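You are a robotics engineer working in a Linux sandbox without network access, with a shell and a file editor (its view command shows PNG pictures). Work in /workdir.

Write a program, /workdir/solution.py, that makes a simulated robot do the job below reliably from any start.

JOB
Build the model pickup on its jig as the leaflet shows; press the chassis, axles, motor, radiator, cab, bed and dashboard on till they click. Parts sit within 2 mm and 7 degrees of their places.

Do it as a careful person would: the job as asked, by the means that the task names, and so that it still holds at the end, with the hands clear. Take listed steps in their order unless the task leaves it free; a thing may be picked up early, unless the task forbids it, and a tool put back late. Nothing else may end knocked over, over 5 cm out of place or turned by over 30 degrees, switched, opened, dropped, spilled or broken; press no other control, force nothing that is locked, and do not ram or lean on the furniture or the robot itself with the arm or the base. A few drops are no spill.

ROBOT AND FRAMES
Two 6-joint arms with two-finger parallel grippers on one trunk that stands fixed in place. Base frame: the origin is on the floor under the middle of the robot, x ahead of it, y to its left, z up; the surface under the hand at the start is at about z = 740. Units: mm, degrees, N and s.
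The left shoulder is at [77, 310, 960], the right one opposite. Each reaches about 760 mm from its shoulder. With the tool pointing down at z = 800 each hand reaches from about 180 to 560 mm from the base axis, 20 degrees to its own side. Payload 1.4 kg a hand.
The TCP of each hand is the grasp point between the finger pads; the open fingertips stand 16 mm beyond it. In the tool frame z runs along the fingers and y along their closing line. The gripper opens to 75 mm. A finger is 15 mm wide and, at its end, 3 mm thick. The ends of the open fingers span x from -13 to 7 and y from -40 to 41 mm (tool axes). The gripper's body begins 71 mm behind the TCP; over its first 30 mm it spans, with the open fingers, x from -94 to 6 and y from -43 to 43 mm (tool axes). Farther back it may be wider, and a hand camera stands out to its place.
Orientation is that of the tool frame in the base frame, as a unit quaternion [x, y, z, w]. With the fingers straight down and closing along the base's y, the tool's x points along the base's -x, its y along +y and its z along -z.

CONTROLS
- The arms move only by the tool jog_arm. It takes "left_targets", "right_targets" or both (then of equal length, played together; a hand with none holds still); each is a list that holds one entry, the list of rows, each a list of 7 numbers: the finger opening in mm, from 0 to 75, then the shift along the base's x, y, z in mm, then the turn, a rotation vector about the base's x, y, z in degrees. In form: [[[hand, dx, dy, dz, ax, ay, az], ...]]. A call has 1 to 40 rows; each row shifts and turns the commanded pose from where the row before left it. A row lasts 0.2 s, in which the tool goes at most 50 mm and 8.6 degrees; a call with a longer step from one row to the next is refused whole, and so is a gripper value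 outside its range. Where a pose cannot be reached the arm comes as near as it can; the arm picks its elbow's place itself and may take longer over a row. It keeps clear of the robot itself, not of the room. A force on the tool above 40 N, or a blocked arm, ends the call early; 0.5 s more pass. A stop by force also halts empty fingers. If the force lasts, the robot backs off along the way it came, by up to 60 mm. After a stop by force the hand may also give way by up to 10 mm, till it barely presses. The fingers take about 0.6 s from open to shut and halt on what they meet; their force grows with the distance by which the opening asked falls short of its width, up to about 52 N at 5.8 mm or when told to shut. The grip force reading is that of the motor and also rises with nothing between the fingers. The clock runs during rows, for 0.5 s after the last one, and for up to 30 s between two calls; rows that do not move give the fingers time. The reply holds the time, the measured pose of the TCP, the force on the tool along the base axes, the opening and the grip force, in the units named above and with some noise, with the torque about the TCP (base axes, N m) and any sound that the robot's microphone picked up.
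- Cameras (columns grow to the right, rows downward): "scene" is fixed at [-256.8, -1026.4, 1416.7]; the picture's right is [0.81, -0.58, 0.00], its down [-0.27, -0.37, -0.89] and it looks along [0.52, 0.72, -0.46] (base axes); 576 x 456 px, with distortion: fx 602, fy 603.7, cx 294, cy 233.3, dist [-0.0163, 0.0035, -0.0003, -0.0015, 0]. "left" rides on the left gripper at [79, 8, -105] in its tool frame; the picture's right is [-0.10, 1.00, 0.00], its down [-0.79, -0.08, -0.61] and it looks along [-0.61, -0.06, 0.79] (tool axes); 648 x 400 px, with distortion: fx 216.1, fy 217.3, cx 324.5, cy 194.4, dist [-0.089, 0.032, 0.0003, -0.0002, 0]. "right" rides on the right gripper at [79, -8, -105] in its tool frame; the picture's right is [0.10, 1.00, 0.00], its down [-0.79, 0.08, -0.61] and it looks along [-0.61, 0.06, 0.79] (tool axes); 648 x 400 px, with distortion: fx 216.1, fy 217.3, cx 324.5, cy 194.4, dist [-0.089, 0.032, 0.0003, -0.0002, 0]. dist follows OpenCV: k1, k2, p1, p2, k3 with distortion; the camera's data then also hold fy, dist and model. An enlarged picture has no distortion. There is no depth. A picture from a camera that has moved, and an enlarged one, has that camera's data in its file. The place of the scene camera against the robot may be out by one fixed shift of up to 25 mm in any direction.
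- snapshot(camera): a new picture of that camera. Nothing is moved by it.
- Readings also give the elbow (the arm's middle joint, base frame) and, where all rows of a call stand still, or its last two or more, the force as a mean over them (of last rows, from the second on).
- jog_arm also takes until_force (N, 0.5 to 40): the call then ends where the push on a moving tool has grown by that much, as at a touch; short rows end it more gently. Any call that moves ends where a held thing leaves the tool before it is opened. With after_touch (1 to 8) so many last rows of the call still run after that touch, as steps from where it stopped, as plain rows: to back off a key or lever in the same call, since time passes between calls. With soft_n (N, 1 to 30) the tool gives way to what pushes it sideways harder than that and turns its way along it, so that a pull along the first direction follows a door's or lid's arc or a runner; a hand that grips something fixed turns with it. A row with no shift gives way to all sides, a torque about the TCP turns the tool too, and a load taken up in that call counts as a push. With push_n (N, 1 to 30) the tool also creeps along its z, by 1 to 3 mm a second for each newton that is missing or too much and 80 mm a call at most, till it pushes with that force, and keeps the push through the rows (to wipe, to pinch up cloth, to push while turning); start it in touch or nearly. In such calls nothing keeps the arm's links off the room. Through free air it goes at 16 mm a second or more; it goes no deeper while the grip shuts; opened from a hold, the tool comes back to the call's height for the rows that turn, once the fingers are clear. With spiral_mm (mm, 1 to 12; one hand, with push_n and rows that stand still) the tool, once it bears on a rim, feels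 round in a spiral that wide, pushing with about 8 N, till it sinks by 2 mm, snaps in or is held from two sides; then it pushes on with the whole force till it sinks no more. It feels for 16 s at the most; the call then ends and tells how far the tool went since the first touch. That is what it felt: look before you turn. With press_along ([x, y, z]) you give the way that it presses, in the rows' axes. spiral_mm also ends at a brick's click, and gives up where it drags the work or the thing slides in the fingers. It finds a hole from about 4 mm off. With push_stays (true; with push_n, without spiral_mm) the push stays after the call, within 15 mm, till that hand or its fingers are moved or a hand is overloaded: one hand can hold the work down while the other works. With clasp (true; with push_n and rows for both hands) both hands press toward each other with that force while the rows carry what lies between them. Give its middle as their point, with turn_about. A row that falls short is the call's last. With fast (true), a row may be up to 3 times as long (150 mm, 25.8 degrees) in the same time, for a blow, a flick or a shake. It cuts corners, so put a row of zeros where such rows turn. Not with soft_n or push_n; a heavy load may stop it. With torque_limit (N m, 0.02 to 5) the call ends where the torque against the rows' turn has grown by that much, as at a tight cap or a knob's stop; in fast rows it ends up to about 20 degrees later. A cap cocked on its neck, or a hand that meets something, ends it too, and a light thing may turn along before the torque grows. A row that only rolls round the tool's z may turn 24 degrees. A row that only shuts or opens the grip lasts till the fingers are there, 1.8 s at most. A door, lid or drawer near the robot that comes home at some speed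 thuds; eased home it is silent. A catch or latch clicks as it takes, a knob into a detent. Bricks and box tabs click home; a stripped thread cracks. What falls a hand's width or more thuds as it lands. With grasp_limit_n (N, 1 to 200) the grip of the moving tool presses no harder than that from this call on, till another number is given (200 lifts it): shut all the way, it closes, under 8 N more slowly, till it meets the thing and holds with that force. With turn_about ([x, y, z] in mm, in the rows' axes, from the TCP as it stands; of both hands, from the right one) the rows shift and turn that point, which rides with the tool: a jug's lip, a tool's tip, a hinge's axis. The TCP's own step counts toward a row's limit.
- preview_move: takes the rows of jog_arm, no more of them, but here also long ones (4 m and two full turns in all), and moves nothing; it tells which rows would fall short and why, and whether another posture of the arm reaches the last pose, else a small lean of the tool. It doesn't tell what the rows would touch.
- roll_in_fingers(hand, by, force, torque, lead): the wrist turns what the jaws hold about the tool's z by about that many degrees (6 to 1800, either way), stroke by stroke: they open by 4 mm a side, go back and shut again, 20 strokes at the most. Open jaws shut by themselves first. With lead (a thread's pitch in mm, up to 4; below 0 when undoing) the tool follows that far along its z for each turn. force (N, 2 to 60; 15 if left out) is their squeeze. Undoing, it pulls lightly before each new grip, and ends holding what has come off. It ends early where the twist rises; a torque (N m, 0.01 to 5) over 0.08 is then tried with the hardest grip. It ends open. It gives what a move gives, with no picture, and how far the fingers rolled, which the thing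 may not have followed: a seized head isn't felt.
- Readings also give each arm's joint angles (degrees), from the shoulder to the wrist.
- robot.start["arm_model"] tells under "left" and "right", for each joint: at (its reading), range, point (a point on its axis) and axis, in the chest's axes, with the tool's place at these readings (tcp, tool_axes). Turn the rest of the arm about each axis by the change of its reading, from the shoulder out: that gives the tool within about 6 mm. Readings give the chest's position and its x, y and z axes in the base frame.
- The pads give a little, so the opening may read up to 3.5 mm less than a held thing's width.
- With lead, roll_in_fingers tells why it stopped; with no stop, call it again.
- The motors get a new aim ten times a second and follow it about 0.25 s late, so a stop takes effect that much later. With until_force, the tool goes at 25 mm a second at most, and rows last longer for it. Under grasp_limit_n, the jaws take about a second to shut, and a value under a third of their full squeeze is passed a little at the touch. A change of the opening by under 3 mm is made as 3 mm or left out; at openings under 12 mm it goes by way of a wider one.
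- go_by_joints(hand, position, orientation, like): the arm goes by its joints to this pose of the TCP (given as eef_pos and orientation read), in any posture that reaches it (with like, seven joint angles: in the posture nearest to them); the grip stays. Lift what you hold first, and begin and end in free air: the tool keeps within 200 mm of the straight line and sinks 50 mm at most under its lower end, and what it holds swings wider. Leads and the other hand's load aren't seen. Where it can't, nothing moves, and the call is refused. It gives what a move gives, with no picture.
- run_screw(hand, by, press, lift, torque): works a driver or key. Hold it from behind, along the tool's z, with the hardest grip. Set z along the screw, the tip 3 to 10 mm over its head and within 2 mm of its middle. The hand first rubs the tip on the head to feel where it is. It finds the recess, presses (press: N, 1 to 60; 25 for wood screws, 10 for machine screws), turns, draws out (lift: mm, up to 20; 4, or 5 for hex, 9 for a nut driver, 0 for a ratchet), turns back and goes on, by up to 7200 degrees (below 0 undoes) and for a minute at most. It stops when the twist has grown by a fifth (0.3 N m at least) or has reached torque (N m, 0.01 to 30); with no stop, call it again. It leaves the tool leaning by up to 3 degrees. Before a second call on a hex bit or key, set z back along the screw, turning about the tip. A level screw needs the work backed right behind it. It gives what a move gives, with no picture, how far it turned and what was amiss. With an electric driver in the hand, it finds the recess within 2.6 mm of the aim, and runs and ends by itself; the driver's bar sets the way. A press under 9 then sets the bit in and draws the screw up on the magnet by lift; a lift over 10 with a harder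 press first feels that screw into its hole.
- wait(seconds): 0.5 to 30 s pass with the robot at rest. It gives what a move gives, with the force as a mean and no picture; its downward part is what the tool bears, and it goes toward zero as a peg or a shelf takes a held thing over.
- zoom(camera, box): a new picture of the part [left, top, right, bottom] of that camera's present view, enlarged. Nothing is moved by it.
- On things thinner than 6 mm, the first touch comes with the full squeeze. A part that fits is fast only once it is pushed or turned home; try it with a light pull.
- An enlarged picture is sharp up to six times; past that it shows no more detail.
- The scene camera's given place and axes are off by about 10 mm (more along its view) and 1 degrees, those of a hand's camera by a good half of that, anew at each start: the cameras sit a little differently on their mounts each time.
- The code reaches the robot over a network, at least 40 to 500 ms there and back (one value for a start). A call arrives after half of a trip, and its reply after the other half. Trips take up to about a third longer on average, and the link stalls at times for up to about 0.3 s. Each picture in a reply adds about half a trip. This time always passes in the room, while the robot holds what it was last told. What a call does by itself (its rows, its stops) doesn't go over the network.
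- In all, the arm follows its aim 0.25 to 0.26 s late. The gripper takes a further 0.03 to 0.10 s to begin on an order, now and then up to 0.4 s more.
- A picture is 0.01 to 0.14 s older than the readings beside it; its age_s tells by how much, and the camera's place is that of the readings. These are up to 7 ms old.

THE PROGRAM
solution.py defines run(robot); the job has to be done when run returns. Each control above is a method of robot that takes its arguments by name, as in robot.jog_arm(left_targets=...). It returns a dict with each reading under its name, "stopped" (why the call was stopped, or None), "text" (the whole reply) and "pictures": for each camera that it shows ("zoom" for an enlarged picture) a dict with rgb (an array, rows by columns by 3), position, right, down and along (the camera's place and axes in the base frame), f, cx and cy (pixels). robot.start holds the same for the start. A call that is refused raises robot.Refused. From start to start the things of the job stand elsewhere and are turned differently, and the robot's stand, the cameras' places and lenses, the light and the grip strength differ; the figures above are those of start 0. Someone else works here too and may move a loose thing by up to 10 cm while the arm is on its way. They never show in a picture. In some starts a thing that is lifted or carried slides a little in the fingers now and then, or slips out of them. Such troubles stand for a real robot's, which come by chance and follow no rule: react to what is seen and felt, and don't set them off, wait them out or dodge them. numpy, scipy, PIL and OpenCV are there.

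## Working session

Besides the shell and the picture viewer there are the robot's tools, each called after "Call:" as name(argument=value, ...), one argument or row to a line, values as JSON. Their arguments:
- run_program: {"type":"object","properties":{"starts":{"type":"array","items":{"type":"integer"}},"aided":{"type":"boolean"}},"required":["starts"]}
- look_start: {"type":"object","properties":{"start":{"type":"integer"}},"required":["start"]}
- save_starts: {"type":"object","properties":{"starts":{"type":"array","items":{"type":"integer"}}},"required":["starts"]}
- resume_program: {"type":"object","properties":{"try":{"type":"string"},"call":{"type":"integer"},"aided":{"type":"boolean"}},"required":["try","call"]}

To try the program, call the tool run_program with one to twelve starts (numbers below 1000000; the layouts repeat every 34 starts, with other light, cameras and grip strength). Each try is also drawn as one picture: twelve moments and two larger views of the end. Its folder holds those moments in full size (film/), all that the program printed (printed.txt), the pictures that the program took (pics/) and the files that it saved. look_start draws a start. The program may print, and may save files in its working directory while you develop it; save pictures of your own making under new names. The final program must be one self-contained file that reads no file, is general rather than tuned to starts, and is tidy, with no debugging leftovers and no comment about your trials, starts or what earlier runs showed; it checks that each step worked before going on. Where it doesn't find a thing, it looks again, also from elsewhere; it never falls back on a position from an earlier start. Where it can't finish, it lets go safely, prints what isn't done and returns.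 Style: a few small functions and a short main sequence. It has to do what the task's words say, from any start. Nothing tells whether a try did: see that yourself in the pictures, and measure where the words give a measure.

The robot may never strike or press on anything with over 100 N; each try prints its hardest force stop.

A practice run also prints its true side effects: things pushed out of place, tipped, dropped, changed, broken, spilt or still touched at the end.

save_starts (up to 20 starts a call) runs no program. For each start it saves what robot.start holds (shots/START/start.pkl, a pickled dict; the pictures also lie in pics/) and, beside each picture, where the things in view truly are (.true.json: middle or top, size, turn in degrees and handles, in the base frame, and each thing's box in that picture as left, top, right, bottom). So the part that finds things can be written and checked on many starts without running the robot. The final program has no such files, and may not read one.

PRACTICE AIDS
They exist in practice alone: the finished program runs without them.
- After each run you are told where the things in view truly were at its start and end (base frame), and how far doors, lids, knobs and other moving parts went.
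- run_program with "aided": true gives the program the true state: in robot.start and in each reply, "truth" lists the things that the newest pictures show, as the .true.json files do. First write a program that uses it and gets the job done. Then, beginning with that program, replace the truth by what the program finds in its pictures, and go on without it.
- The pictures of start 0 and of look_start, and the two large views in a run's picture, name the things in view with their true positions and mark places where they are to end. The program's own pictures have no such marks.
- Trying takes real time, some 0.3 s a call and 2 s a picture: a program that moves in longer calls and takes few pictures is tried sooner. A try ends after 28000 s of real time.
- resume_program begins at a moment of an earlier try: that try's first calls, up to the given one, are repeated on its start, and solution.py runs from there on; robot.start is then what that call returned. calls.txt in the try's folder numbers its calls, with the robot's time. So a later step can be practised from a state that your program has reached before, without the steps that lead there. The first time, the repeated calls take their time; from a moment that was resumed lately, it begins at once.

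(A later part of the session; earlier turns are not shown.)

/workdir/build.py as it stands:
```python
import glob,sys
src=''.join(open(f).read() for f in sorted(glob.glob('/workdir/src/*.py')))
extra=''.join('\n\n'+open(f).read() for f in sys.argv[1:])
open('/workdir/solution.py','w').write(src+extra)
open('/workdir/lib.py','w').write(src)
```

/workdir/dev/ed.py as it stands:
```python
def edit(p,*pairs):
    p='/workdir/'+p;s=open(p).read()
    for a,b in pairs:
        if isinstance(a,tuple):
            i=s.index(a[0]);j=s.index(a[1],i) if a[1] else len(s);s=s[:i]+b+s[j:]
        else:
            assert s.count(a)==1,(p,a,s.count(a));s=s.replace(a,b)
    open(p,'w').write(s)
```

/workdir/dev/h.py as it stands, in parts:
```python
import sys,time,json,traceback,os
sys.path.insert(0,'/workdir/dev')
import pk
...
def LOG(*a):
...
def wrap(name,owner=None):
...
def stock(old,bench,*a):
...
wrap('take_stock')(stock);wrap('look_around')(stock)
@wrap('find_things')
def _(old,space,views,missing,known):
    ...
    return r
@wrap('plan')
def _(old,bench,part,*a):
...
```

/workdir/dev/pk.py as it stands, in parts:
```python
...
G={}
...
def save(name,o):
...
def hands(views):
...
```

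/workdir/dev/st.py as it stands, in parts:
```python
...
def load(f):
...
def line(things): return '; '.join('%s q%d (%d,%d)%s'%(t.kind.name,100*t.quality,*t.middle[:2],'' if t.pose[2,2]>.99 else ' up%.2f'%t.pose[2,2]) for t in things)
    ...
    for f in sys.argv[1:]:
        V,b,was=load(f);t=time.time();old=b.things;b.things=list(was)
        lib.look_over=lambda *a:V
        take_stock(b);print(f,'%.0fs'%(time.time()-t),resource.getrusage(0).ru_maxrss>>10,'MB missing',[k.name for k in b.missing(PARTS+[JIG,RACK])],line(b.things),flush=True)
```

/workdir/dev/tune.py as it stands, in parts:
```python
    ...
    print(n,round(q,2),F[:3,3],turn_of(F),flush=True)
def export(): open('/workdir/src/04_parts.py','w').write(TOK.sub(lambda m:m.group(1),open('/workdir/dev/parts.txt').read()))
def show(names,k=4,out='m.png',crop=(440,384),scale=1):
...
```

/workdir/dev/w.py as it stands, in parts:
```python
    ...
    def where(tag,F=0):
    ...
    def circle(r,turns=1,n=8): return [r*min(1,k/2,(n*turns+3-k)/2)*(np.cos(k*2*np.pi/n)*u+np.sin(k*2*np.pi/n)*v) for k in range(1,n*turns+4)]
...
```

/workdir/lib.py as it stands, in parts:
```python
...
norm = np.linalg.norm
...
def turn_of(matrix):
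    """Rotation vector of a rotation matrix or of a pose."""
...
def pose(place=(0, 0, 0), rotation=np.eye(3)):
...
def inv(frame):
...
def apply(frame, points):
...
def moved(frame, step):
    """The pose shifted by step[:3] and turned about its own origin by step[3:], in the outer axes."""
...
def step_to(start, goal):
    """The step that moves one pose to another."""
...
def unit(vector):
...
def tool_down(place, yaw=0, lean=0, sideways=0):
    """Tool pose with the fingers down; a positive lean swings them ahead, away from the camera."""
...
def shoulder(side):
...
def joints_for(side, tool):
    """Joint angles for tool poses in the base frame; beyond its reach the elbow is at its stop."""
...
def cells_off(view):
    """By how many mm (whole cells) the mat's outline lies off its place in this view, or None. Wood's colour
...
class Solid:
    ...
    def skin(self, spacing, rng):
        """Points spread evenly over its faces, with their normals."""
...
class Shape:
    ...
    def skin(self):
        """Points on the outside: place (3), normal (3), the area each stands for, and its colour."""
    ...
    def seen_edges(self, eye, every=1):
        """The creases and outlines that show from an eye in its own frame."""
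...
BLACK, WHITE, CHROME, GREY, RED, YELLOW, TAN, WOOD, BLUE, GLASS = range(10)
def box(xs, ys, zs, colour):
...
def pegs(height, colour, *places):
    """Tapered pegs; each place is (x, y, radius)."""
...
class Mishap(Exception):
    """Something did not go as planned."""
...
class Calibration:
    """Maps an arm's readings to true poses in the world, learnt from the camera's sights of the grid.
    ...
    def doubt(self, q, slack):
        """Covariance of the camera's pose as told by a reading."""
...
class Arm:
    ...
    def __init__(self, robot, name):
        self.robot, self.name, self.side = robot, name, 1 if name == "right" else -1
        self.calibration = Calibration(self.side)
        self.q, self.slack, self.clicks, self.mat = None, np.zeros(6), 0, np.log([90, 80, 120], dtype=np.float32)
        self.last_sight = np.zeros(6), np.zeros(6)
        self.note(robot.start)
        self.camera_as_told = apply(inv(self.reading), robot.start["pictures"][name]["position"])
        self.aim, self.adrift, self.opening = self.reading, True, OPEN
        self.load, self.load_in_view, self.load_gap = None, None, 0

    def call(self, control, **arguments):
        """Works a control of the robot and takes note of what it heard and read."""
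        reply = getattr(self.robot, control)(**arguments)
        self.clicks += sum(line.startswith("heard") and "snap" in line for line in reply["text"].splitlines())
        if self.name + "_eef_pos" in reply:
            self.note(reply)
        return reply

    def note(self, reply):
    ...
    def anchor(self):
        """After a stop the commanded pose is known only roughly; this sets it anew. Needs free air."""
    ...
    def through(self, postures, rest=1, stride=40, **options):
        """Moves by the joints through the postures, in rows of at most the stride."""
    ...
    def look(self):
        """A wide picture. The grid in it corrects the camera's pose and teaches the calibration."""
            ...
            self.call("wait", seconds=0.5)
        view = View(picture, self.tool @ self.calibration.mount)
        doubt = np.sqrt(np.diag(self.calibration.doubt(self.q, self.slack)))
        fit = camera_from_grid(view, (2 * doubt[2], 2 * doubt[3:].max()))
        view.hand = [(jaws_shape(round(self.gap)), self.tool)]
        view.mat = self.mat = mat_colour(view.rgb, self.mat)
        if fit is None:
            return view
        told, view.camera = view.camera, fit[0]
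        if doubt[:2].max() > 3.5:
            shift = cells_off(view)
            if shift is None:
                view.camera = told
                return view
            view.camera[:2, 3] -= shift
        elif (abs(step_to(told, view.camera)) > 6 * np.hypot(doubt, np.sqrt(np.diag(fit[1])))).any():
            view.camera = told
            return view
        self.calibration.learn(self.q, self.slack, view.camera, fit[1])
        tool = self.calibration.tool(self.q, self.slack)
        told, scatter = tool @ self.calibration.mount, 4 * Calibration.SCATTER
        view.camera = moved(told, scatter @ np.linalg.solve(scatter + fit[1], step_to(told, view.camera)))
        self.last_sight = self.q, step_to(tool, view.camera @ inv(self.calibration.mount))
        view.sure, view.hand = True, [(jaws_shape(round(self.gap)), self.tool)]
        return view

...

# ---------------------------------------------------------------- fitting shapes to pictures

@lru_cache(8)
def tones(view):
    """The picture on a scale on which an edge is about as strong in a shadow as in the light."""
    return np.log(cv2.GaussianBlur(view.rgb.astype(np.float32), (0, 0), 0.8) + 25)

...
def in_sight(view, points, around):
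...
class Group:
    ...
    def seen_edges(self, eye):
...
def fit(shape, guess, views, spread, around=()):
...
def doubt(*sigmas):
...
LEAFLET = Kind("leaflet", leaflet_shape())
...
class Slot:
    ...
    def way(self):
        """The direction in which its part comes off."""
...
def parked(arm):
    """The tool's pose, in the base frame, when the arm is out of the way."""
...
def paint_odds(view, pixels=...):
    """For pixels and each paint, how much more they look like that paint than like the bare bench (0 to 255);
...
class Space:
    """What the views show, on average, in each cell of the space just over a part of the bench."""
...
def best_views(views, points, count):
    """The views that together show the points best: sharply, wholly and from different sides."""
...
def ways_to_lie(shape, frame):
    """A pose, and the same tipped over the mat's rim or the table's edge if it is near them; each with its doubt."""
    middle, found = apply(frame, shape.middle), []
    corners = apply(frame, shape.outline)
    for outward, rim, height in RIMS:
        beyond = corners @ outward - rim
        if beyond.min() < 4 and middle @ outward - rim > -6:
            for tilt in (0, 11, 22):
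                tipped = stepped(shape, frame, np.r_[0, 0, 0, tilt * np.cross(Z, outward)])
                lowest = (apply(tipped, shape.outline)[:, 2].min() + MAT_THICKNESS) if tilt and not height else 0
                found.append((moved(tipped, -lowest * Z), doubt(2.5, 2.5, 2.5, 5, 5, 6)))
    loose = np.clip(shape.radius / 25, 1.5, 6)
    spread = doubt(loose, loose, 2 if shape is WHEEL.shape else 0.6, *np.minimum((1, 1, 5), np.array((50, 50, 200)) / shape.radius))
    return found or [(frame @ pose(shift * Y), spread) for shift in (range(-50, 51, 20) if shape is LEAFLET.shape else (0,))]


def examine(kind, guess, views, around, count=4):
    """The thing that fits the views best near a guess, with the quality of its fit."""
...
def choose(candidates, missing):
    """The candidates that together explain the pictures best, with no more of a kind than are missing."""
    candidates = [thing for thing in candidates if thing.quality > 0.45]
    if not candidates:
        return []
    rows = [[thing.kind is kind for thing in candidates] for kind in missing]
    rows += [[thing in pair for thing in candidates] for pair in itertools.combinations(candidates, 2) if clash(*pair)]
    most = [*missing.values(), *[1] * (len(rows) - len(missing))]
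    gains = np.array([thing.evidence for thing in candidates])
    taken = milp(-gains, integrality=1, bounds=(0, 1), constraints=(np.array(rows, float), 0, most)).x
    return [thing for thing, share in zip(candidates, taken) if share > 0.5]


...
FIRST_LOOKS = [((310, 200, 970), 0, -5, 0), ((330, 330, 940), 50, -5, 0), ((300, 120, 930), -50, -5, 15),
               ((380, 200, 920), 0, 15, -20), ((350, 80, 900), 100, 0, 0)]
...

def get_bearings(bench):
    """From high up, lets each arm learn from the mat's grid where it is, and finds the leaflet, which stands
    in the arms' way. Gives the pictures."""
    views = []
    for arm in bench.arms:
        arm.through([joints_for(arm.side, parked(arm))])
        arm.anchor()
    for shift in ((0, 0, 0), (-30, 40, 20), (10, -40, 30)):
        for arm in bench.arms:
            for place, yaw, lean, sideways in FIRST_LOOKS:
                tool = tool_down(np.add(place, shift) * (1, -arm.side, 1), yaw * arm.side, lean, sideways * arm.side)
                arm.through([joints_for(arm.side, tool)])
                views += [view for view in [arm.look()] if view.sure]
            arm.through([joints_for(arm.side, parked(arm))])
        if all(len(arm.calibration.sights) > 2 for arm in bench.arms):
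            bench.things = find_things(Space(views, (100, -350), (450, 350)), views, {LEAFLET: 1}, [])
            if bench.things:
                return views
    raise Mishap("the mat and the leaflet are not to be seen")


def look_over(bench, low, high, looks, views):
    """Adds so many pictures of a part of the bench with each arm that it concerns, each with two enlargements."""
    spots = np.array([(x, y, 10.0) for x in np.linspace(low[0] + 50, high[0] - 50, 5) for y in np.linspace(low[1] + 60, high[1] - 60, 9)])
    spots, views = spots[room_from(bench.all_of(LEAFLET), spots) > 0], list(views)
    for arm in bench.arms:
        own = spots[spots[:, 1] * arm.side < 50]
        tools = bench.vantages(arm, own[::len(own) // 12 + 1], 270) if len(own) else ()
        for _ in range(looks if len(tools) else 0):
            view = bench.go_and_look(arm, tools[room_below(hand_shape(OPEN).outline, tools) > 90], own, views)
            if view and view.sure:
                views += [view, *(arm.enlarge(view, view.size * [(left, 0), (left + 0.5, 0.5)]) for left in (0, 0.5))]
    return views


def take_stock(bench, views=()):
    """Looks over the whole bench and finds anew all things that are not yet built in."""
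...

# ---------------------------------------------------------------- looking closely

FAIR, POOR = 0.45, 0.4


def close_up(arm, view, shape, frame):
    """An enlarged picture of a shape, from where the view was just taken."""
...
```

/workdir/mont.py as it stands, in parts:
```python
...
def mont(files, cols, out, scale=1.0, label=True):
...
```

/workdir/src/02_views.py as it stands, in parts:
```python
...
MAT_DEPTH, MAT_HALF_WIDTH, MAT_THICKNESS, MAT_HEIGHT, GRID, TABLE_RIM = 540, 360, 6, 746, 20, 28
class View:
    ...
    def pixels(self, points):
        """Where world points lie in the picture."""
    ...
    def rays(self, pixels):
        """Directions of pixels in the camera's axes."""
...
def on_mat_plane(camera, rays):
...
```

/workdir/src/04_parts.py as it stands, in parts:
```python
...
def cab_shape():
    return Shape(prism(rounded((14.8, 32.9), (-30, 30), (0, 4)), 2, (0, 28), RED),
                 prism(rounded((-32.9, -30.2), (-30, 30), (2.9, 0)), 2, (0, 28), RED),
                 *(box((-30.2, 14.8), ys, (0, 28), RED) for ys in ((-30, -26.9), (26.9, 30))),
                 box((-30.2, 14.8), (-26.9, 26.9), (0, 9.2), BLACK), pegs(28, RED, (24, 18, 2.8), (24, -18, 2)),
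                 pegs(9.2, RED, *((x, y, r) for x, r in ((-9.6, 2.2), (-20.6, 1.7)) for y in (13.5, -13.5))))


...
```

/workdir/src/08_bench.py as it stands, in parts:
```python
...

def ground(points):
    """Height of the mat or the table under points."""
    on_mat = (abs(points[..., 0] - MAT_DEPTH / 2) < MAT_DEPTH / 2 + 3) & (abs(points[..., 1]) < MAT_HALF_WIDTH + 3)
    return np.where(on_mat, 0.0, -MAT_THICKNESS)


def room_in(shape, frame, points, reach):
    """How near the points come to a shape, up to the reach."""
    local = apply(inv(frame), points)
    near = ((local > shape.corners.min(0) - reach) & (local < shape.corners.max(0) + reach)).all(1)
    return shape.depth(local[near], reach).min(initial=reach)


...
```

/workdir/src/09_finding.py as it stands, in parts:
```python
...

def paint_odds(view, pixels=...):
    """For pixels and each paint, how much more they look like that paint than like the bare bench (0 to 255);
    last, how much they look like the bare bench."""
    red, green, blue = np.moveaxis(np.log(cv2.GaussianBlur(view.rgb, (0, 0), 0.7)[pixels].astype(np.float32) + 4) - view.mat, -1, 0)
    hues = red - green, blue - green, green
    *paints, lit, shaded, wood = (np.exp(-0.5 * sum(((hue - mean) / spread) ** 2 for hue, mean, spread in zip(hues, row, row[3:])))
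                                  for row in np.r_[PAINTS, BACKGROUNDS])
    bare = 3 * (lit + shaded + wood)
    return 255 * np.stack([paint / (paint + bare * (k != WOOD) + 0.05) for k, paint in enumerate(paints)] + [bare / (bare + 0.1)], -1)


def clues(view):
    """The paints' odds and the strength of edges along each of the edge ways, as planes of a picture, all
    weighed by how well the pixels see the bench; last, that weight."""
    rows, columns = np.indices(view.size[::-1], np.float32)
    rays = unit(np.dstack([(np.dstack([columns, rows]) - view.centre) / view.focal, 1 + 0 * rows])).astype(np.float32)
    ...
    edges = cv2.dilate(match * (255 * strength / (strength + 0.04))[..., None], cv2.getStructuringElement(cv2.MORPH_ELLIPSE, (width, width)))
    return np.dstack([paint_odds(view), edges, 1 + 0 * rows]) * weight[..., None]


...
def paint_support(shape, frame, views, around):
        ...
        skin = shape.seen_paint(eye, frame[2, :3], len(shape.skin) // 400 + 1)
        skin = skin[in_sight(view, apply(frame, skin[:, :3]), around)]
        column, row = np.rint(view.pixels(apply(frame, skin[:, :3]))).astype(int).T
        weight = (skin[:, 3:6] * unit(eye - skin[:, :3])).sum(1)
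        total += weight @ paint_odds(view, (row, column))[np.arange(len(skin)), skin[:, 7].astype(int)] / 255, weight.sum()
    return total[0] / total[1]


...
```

View /tmp/a.png

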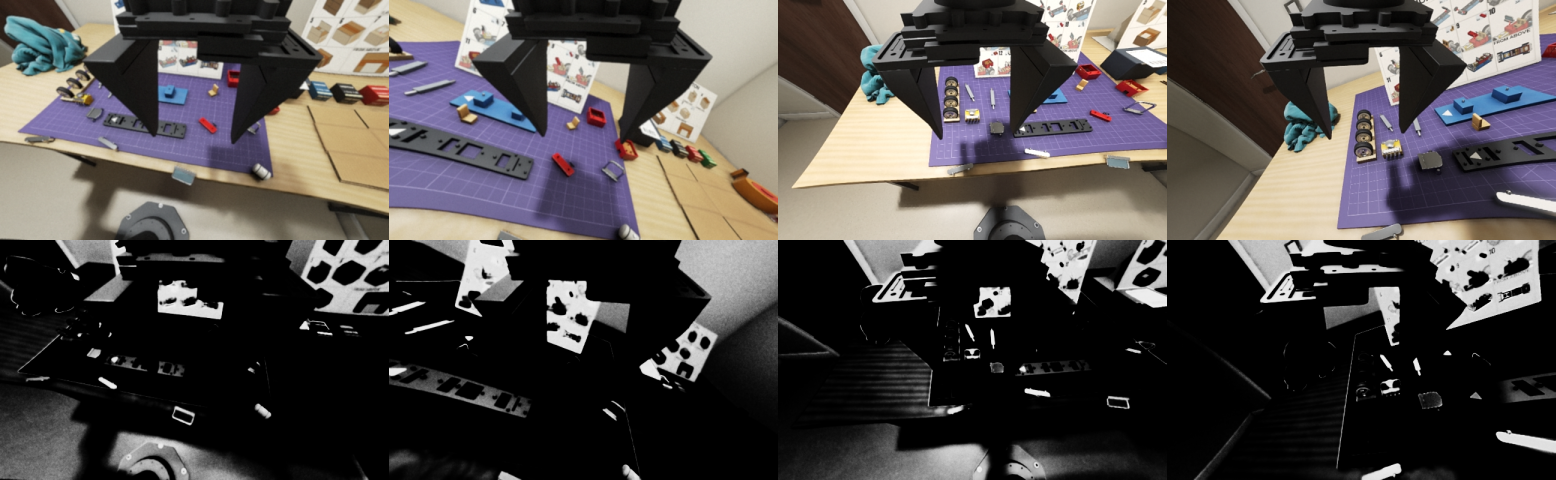

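```bash
cd /workdir && cat > /tmp/e.py <<'E'
import sys;sys.path.insert(0,'/workdir/dev')
from ed import edit
edit('src/09_finding.py',("    return found or [(frame @ pose(shift * Y), spread) for shift in (range(-50, 51, 20) if shape is LEAFLET.shape else (0,))]","    return found or [(frame, spread)]"))
edit('src/10_survey.py',(('def get_bearings','def look_over'),'''def find_leaflet(views):
    """The leaflet, which faces the robot, or None. Its foot tells little of how far to the side it stands."""
    space = Space(views, (100, -350), (500, 350))
    guesses = [guess for _, guess in space.guesses(LEAFLET, np.ones_like(space.seen), 30) if guess[0, 0] > 0.7][:2]
    found = [examine(LEAFLET, guess @ pose(shift * Y), views, ()) for guess in guesses for shift in range(-60, 61, 20)]
    return max((thing for thing in found if thing.quality > FAIR), key=lambda thing: thing.quality, default=None)


def get_bearings(bench):
    """From high up, lets each arm learn from the mat's grid where it is, and finds the leaflet, which stands
    in the arms' way. Gives the pictures."""
    for arm in bench.arms:
        arm.through([joints_for(arm.side, parked(arm))])
        arm.anchor()
    for shift in ((0, 0, 0), (40, 30, 10), (-30, -40, 30), (-30, 60, 20)):
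        views = []
        for arm in bench.arms:
            arm.forget()
            for place, yaw, lean, sideways in FIRST_LOOKS:
                tool = tool_down(np.add(place, shift) * (1, -arm.side, 1), yaw * arm.side, lean, sideways * arm.side)
                arm.through([joints_for(arm.side, tool)])
                views += [view for view in [arm.look()] if view.sure]
            arm.through([joints_for(arm.side, parked(arm))])
        right, left = (apply(arm.calibration.base, shoulder(arm.side)) - shoulder(arm.side) for arm in bench.arms)
        leaflet = all(len(arm.calibration.sights) > 2 for arm in bench.arms) and norm(right - left) < 15 and find_leaflet(views)
        if leaflet:
            bench.things.append(leaflet)
            return views
    raise Mishap("the mat and the leaflet are not to be seen")


'''))
edit('src/12_handling.py',("FAIR, POOR = 0.45, 0.4\n\n\n",""),("looking closely\n\ndef","looking closely\n\ndef"))
edit('src/06_fitting.py',("fitting shapes to pictures\n\n","fitting shapes to pictures\n\nFAIR, POOR = 0.45, 0.4\n\n\n"))
edit('src/09_finding.py',("thing.quality > 0.45]","thing.quality > FAIR]"))
edit('src/05_arm.py',('''        self.calibration = Calibration(self.side)
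        self.q, self.slack''','''        self.q, self.slack'''),('''        self.last_sight = np.zeros(6), np.zeros(6)
        self.note(robot.start)''','''        self.forget()
        self.note(robot.start)'''),('''    def call(self, control''','''    def forget(self):
        """Begins its calibration anew."""
        self.calibration, self.last_sight = Calibration(self.side), (np.zeros(6), np.zeros(6))

    def call(self, control'''),
(('        told, view.camera = view.camera, fit[0]','        self.calibration.learn'),'''        told, view.camera = view.camera, fit[0]
        shift = cells_off(view) if doubt[:2].max() > 3.5 else np.zeros(2)
        view.camera = told if shift is None else moved(view.camera, -np.r_[shift, 0])
        if shift is None or (abs(step_to(told, view.camera)) > 6 * np.hypot(doubt, np.sqrt(np.diag(fit[1])))).any():
            view.camera = told
            return view
'''))
edit('dev/h.py',(("@wrap('find_things')","@wrap('plan')"),'''@wrap('find_leaflet')
def _(old,views):
    t=old(views);pk.save('bearings.pkl',views);LOG('  bearings',len(views),'views; leaflet',t and (t.pose[:3,3],turn_of(t.pose),round(t.quality,2)));return t
'''))
E
python /tmp/e.py; python build.py dev/h.py; cat > dev/b2.py <<'E'
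import sys,glob,time;sys.path[:0]=['/workdir','/workdir/dev']
import lib,pk
from lib import *
np.set_printoptions(precision=1,suppress=True,linewidth=200)
for f in sorted(glob.glob('runs/03[89]*/stock001.pkl')):
    V,b,was=pk.load(f,vars(lib));V=pk.hands(V[:10])
    t=time.time();e=find_leaflet(V)
    print(f[5:17],e and (e.pose[:2,3],round(turn_of(e.pose)[2]),round(e.quality,2)),'%.0fs'%(time.time()-t))
E
export OMP_NUM_THREADS=1 OPENBLAS_NUM_THREADS=1; python dev/b2.py
```

```text
038_start38/ (array([332.1,  -0.3]), 0, np.float64(0.82)) 2s
038_start40/ (array([331.2,   0.9]), 0, np.float64(0.88)) 2s
038_start41/ (array([335.9,  -2.2]), 0, np.float64(0.86)) 2s
038_start42/ (array([331.7,  -1.2]), 1, np.float64(0.82)) 2s
038_start44/ (array([331.7,   2.2]), 0, np.float64(0.85)) 2s
038_start48/ (array([331.4,   0.4]), 0, np.float64(0.88)) 2s
038_start49/ (array([331.3,   0.5]), 0, np.float64(0.86)) 2s
038_start52/ (array([332.2,   1.5]), 0, np.float64(0.79)) 2s
039_start34/ (array([331.4,   1.1]), 0, np.float64(0.83)) 2s
```

```bash
cd /workdir && cat > dev/at.py <<'E'
"""crops of the best survey views at places. usage: at.py run/stock.pkl paint x,y x,y..."""
import sys;sys.path[:0]=['/workdir','/workdir/dev']
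from st import *
from mont import mont
def crops(V,p,paint,n=4,r=45):
    out=[];pts=p+np.array(list(itertools.product((-r/2,r/2),(-r/2,r/2),(0,20))))
    for v in best_views(V,pts,n):
        c=v.pixels(p+10*Z);h=int(r*v.focal[0]/norm(v.camera[:3,3]-p));M=np.array([[-100/h,0,100+c[0]*100/h],[0,-100/h,100+c[1]*100/h]])
        a=cv2.warpAffine(v.rgb[...,::-1].copy(),M,(200,200),flags=cv2.INTER_CUBIC);o=cv2.warpAffine(paint_odds(v)[...,paint].astype(np.uint8),M,(200,200))
        out.append(np.hstack([a,cv2.cvtColor(o,cv2.COLOR_GRAY2BGR)]))
    return out+[np.zeros((200,400,3),np.uint8)]*(n-len(out))
if __name__=='__main__':
    ims=[]
    for a in sys.argv[1:]:
        if 'pkl' in a: V,b,was=load(a)
        elif ',' not in a: paint=getattr(lib,a)
        else: ims+=crops(V,np.r_[eval(a),0.],paint)
    mont(ims,4,'/tmp/a.png')
E
export OMP_NUM_THREADS=1 OPENBLAS_NUM_THREADS=1; python dev/at.py 038_start40/stock001.pkl TAN 137,113 307,66 038_start41/stock001.pkl 251,-186 039_start34/stock001.pkl -13,-151
```

```text
(no output)
```

View /tmp/a.png

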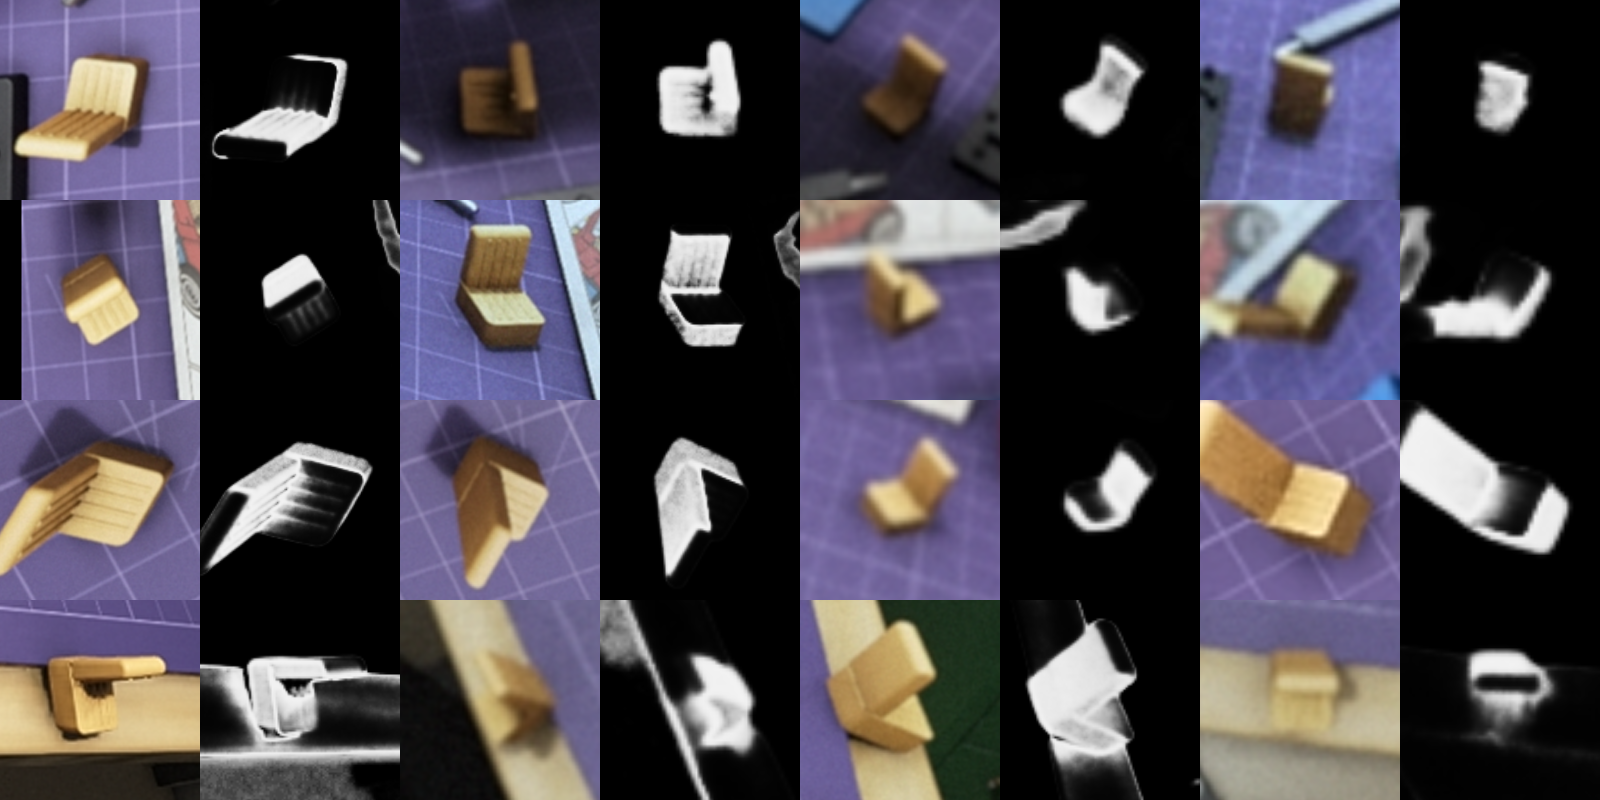

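```bash
cd /workdir && cat > /tmp/e.py <<'E'
import sys;sys.path.insert(0,'/workdir/dev')
from ed import edit
edit('src/09_finding.py',(('def paint_odds','    red, green'),'''def paint_odds(view, ways, pixels=...):
    """For pixels that look along these ways, and each paint: how much more they look like that paint than like
    the bare bench (0 to 255); last, how much they look like the bare bench."""
    behind = view.camera[:3, 3] - ways * (view.camera[2, 3] / np.minimum(ways[..., 2:], -1e-3))
'''),("    bare = 3 * (lit + shaded + wood)\n","    bare = 3 * (lit + shaded + wood * ~on_mat(behind, -4))\n"),
("np.dstack([paint_odds(view), edges","np.dstack([paint_odds(view, rays @ view.camera[:3, :3].T), edges"),
(("        skin = skin[in_sight(view, apply(frame, skin[:, :3]), around)]","    return total[0]"),'''        skin = skin[in_sight(view, apply(frame, skin[:, :3]), around)]
        points, weight = apply(frame, skin[:, :3]), (skin[:, 3:6] * unit(eye - skin[:, :3])).sum(1)
        odds = paint_odds(view, points - view.camera[:3, 3], tuple(np.rint(view.pixels(points)).astype(int).T[::-1]))
        total += weight @ odds[np.arange(len(skin)), skin[:, 7].astype(int)] / 255, weight.sum()
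'''))
edit('src/08_bench.py',(('def ground(points)','def room_in'),'''def on_mat(points, margin):
    return (abs(points[..., 0] - MAT_DEPTH / 2) < MAT_DEPTH / 2 + margin) & (abs(points[..., 1]) < MAT_HALF_WIDTH + margin)


def ground(points):
    """Height of the mat or the table under points."""
    return np.where(on_mat(points, 3), 0.0, -MAT_THICKNESS)


'''))
edit('dev/at.py',("paint_odds(v)[...,paint]","paint_odds(v,on_mat_plane(v.camera,v.rays(np.indices(v.size).T.reshape(-1,2)))[1].reshape(*v.rgb.shape))[...,paint]"))
edit('dev/st.py',("b.things=list(was)\n","b.things=list(was) if 'stock001' not in f else [find_leaflet(V[:10])]\n"))
E
python /tmp/e.py; python build.py dev/h.py; export OMP_NUM_THREADS=1 OPENBLAS_NUM_THREADS=1; (python dev/st.py 038_start40/stock001.pkl 038_start41/stock001.pkl 038_start38/stock001.pkl 038_start42/stock001.pkl > /tmp/a.txt &  python dev/st.py 039_start34/stock001.pkl 038_start{44,48,49,52}/stock001.pkl > /tmp/b.txt; wait); cat /tmp/a.txt /tmp/b.txt
```

```text
038_start40/stock001.pkl 32s 542 MB missing [] leaflet q88 (410,1); jig q72 (215,0); rack q60 (216,300); chassis q71 (85,0); axle q75 (267,162); axle q72 (155,184); wheel q70 (283,301); wheel q64 (237,301); wheel q70 (191,301); wheel q73 (146,301); motor q61 (26,113); radiator q69 (-9,19) up0.09; cab q70 (270,-200); seat q69 (306,66); dashboard q75 (116,-200); windshield q74 (145,10); bed q71 (97,-311); tank q70 (360,-282); roll bar q73 (215,-304); bumper q70 (58,269); seat q63 (137,113); bumper q71 (14,332)
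038_start41/stock001.pkl 18s 542 MB missing [] leaflet q86 (415,-1); jig q75 (215,0); rack q67 (215,300); chassis q72 (85,0); axle q78 (218,161); axle q66 (255,238); wheel q81 (146,300); wheel q72 (192,301); wheel q68 (283,301); wheel q67 (237,301); motor q68 (140,236); radiator q74 (95,167) up0.00; cab q67 (333,-265); seat q68 (250,-186); seat q72 (156,41); dashboard q63 (119,-185); windshield q63 (-29,-141) up-0.29; bed q65 (225,-369); tank q65 (3,-321); roll bar q67 (127,-303); bumper q70 (12,74); bumper q84 (-12,277) up0.93
038_start38/stock001.pkl 33s 575 MB missing [] leaflet q84 (411,0); jig q74 (215,0); rack q66 (216,299); chassis q71 (85,0); axle q79 (255,174); axle q80 (33,146); wheel q71 (284,300); wheel q71 (238,300); wheel q68 (191,301); wheel q71 (146,301); motor q73 (163,232); radiator q75 (78,184) up0.01; cab q67 (266,-235); seat q64 (69,-155); seat q62 (3,27); dashboard q66 (5,-98); windshield q70 (165,-187); bed q59 (89,-270); tank q53 (49,-372); roll bar q55 (182,-379); bumper q76 (144,150); bumper q66 (-24,212) up-0.02
038_start42/stock001.pkl 38s 575 MB missing [] leaflet q82 (411,0); jig q77 (215,0); rack q63 (215,299); chassis q75 (85,0); axle q76 (294,98); axle q80 (228,197); wheel q73 (237,301); wheel q72 (192,301); wheel q67 (283,300); wheel q73 (146,301); motor q65 (109,203); radiator q75 (28,171) up0.02; cab q69 (173,-165); seat q71 (298,-44); dashboard q72 (55,-173); windshield q69 (19,-247); bed q69 (108,-279); tank q70 (225,-340); roll bar q68 (342,-303); bumper q80 (149,101); seat q51 (-25,-59) up-0.66; bumper q75 (61,352)
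039_start34/stock001.pkl 38s 522 MB missing ['seat'] leaflet q83 (411,1); jig q74 (215,0); rack q64 (216,300); chassis q68 (85,0); axle q80 (377,270); axle q78 (200,191); wheel q69 (284,301); wheel q70 (238,300); wheel q80 (146,300); wheel q74 (192,301); motor q66 (34,253); radiator q62 (10,22) up-0.04; cab q68 (281,-185) up-1.00; seat q62 (12,-80); dashboard q68 (90,-207); windshield q67 (153,-258); bed q62 (274,-332); tank q59 (102,-377) up0.94; roll bar q70 (181,-346); bumper q73 (113,147); bumper q72 (14,356)
038_start44/stock001.pkl 29s 535 MB missing [] leaflet q85 (411,1); jig q75 (215,0); rack q64 (216,299); chassis q73 (44,50); axle q81 (125,229); axle q74 (264,184); wheel q72 (284,300); wheel q76 (238,300); wheel q76 (192,300); wheel q77 (146,300); motor q68 (156,143); radiator q78 (304,-40) up-0.00; cab q72 (211,-245); seat q70 (136,-115); seat q71 (139,33); dashboard q69 (12,-159); windshield q74 (39,-258); bed q67 (333,-315); tank q75 (114,-327); roll bar q75 (5,-288); bumper q73 (34,257); bumper q70 (135,382)
038_start48/stock001.pkl 29s 554 MB missing [] leaflet q89 (410,0); jig q74 (215,0); rack q69 (215,300); chassis q76 (85,0); axle q77 (306,62); axle q76 (255,227); wheel q72 (282,301); wheel q74 (192,301); wheel q72 (238,301); wheel q74 (146,301); motor q64 (145,195); radiator q65 (33,175) up-0.00; cab q69 (150,-190); seat q76 (25,-116); seat q74 (149,63); dashboard q69 (30,-201); windshield q73 (217,-216); bed q68 (317,-307); tank q74 (164,-288); roll bar q74 (103,-298); bumper q79 (9,252); bumper q73 (199,357)
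038_start49/stock001.pkl 36s 555 MB missing [] leaflet q88 (410,0); jig q77 (215,0); rack q68 (214,300); chassis q76 (85,0); axle q76 (242,172); axle q66 (255,227); wheel q67 (284,301); wheel q76 (146,300); wheel q65 (238,301); wheel q73 (192,300); motor q59 (372,260); radiator q75 (18,242) up-0.01; cab q73 (236,-165); seat q76 (63,-197); seat q77 (278,78); dashboard q72 (296,10); windshield q68 (7,-82); tank q67 (343,-309); roll bar q71 (23,-319); bed q50 (124,-383); bumper q77 (14,135); bumper q66 (289,378)
038_start52/stock001.pkl 26s 581 MB missing [] leaflet q81 (411,1); jig q76 (215,0); rack q66 (215,299); chassis q77 (85,0); axle q76 (150,177); axle q75 (234,205); wheel q68 (237,300); wheel q67 (191,301); wheel q67 (283,301); wheel q67 (146,301); motor q61 (4,43); radiator q76 (69,156) up0.01; cab q75 (270,-199); seat q72 (16,-153); seat q65 (7,-197); dashboard q74 (284,-115); windshield q73 (152,-178); bed q71 (183,-325); tank q73 (116,-353); roll bar q72 (56,-326); bumper q78 (49,227); bumper q71 (133,364) up0.95
```

```bash
cd /workdir && cat > dev/ov.py <<'E'
"""overlays of things found. usage: ov.py run/stock.pkl [redo] name@x,y|low ..."""
import sys;sys.path[:0]=['/workdir','/workdir/dev']
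from st import *
from mont import mont
def crop(V,t,n=4,S=240,tag=''):
    out=[];p=t.middle;r=t.kind.shape.radius*1.35+8
    for v in best_views(V,t.samples,n):
        c=v.pixels(p);h=r*v.focal[0]/norm(v.camera[:3,3]-p);k=S/2/h;M=np.array([[-k,0,S/2+c[0]*k],[0,-k,S/2+c[1]*k]])
        a=cv2.warpAffine((255*(v.rgb[...,::-1]/255)**.8).astype(np.uint8),M,(S,S),flags=cv2.INTER_CUBIC)
        e=t.kind.shape.seen_edges(apply(inv(t.pose),v.camera[:3,3]))
        for q in v.pixels(apply(t.pose,e[:,:3]))@M[:,:2].T+M[:,2]: cv2.circle(a,tuple((q*8).astype(int).tolist()),6,(0,255,0),-1,cv2.LINE_AA,3)
        cv2.putText(a,tag+line([t]),(2,12),0,.4,(0,255,255),1);out.append(a)
    return out+[np.zeros((S,S,3),np.uint8)]*(n-len(out))
if __name__=='__main__':
    ims=[]
    for a in sys.argv[1:]:
        if 'pkl' in a: V,b,was=load(a);f=a
        elif a=='redo':
            b.things=list(was) if 'stock001' not in f else [find_leaflet(V[:10])];lib.look_over=lambda *a:V;take_stock(b)
        else:
            for t in b.things:
                if (t.quality<float(a) if a[0]=='0' else t.kind.name.startswith(a)): ims+=crop(V,t,3,tag=f[9:11]+' ')
    mont(ims,6,'/tmp/a.png')
E
export OMP_NUM_THREADS=1 OPENBLAS_NUM_THREADS=1; python dev/ov.py 039_start34/stock001.pkl cab tank 038_start42/stock001.pkl redo 0.56 038_start38/stock001.pkl redo 0.6 038_start49/stock001.pkl redo 0.6 038_start41/stock001.pkl redo wind bump
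```

```text
(no output)
```

View /tmp/a.png

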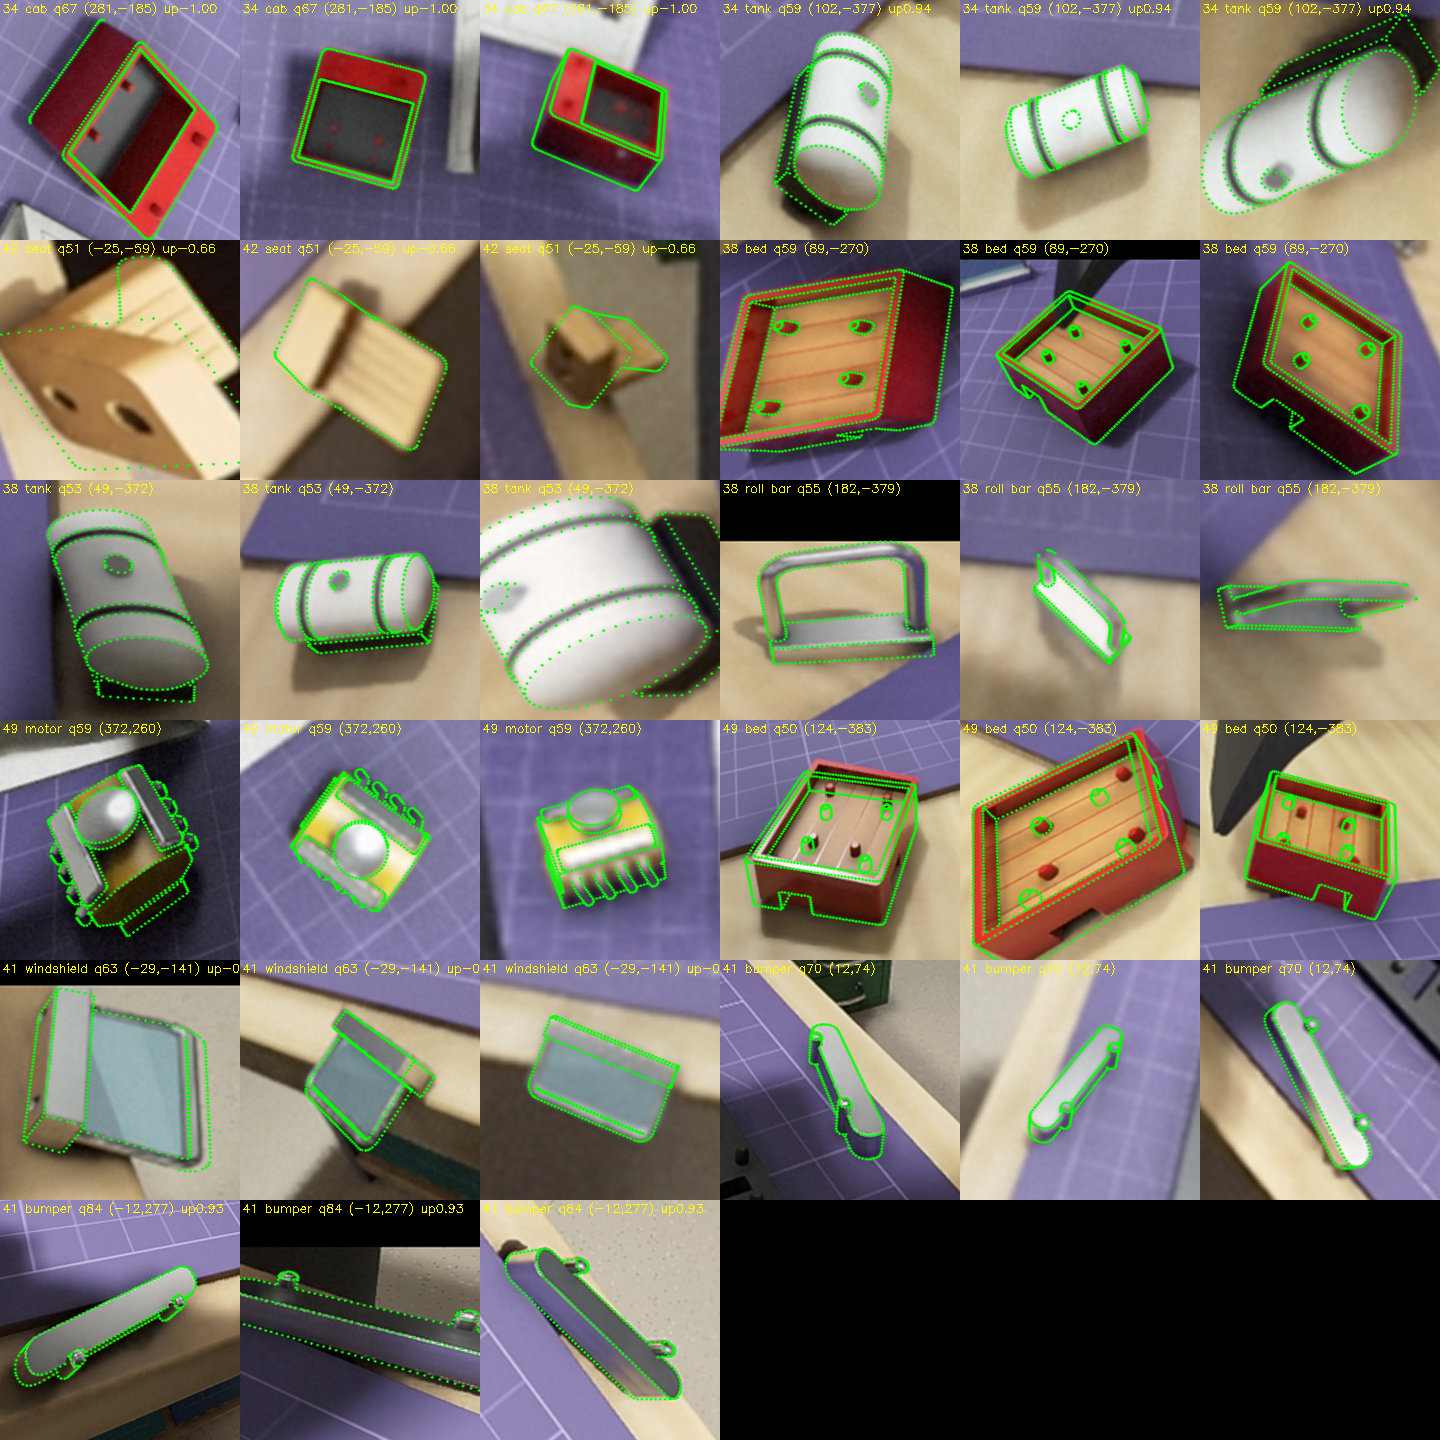

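```bash
cd /workdir && cat > /tmp/e.py <<'E'
import sys;sys.path.insert(0,'/workdir/dev')
from ed import edit
edit('src/04_parts.py',("                 box((-30.2, 14.8), (-26.9, 26.9), (0, 9.2), BLACK), pegs(28, RED, (24, 18, 2.8), (24, -18, 2)),\n",
"                 *(box((-30.2, 14.8), (-26.9, 26.9), zs, colour) for zs, colour in (((0, 8), RED), ((8, 9.2), BLACK))),\n                 pegs(28, RED, (24, 18, 2.8), (24, -18, 2)),\n"))
E
python /tmp/e.py; echo '{"bad":6}' > dev/arg.json; python build.py dev/h.py; export OMP_NUM_THREADS=1 OPENBLAS_NUM_THREADS=1; python dev/st.py 039_start34/stock001.pkl | tr ';' '\n' | grep -E "cab|seat"; tar czf backup/$(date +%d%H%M).tgz src dev/*.py
```

```text
039_start34/stock001.pkl 33s 522 MB missing ['seat'] leaflet q83 (411,1)
 cab q62 (281,-185)
 seat q62 (12,-80)
```

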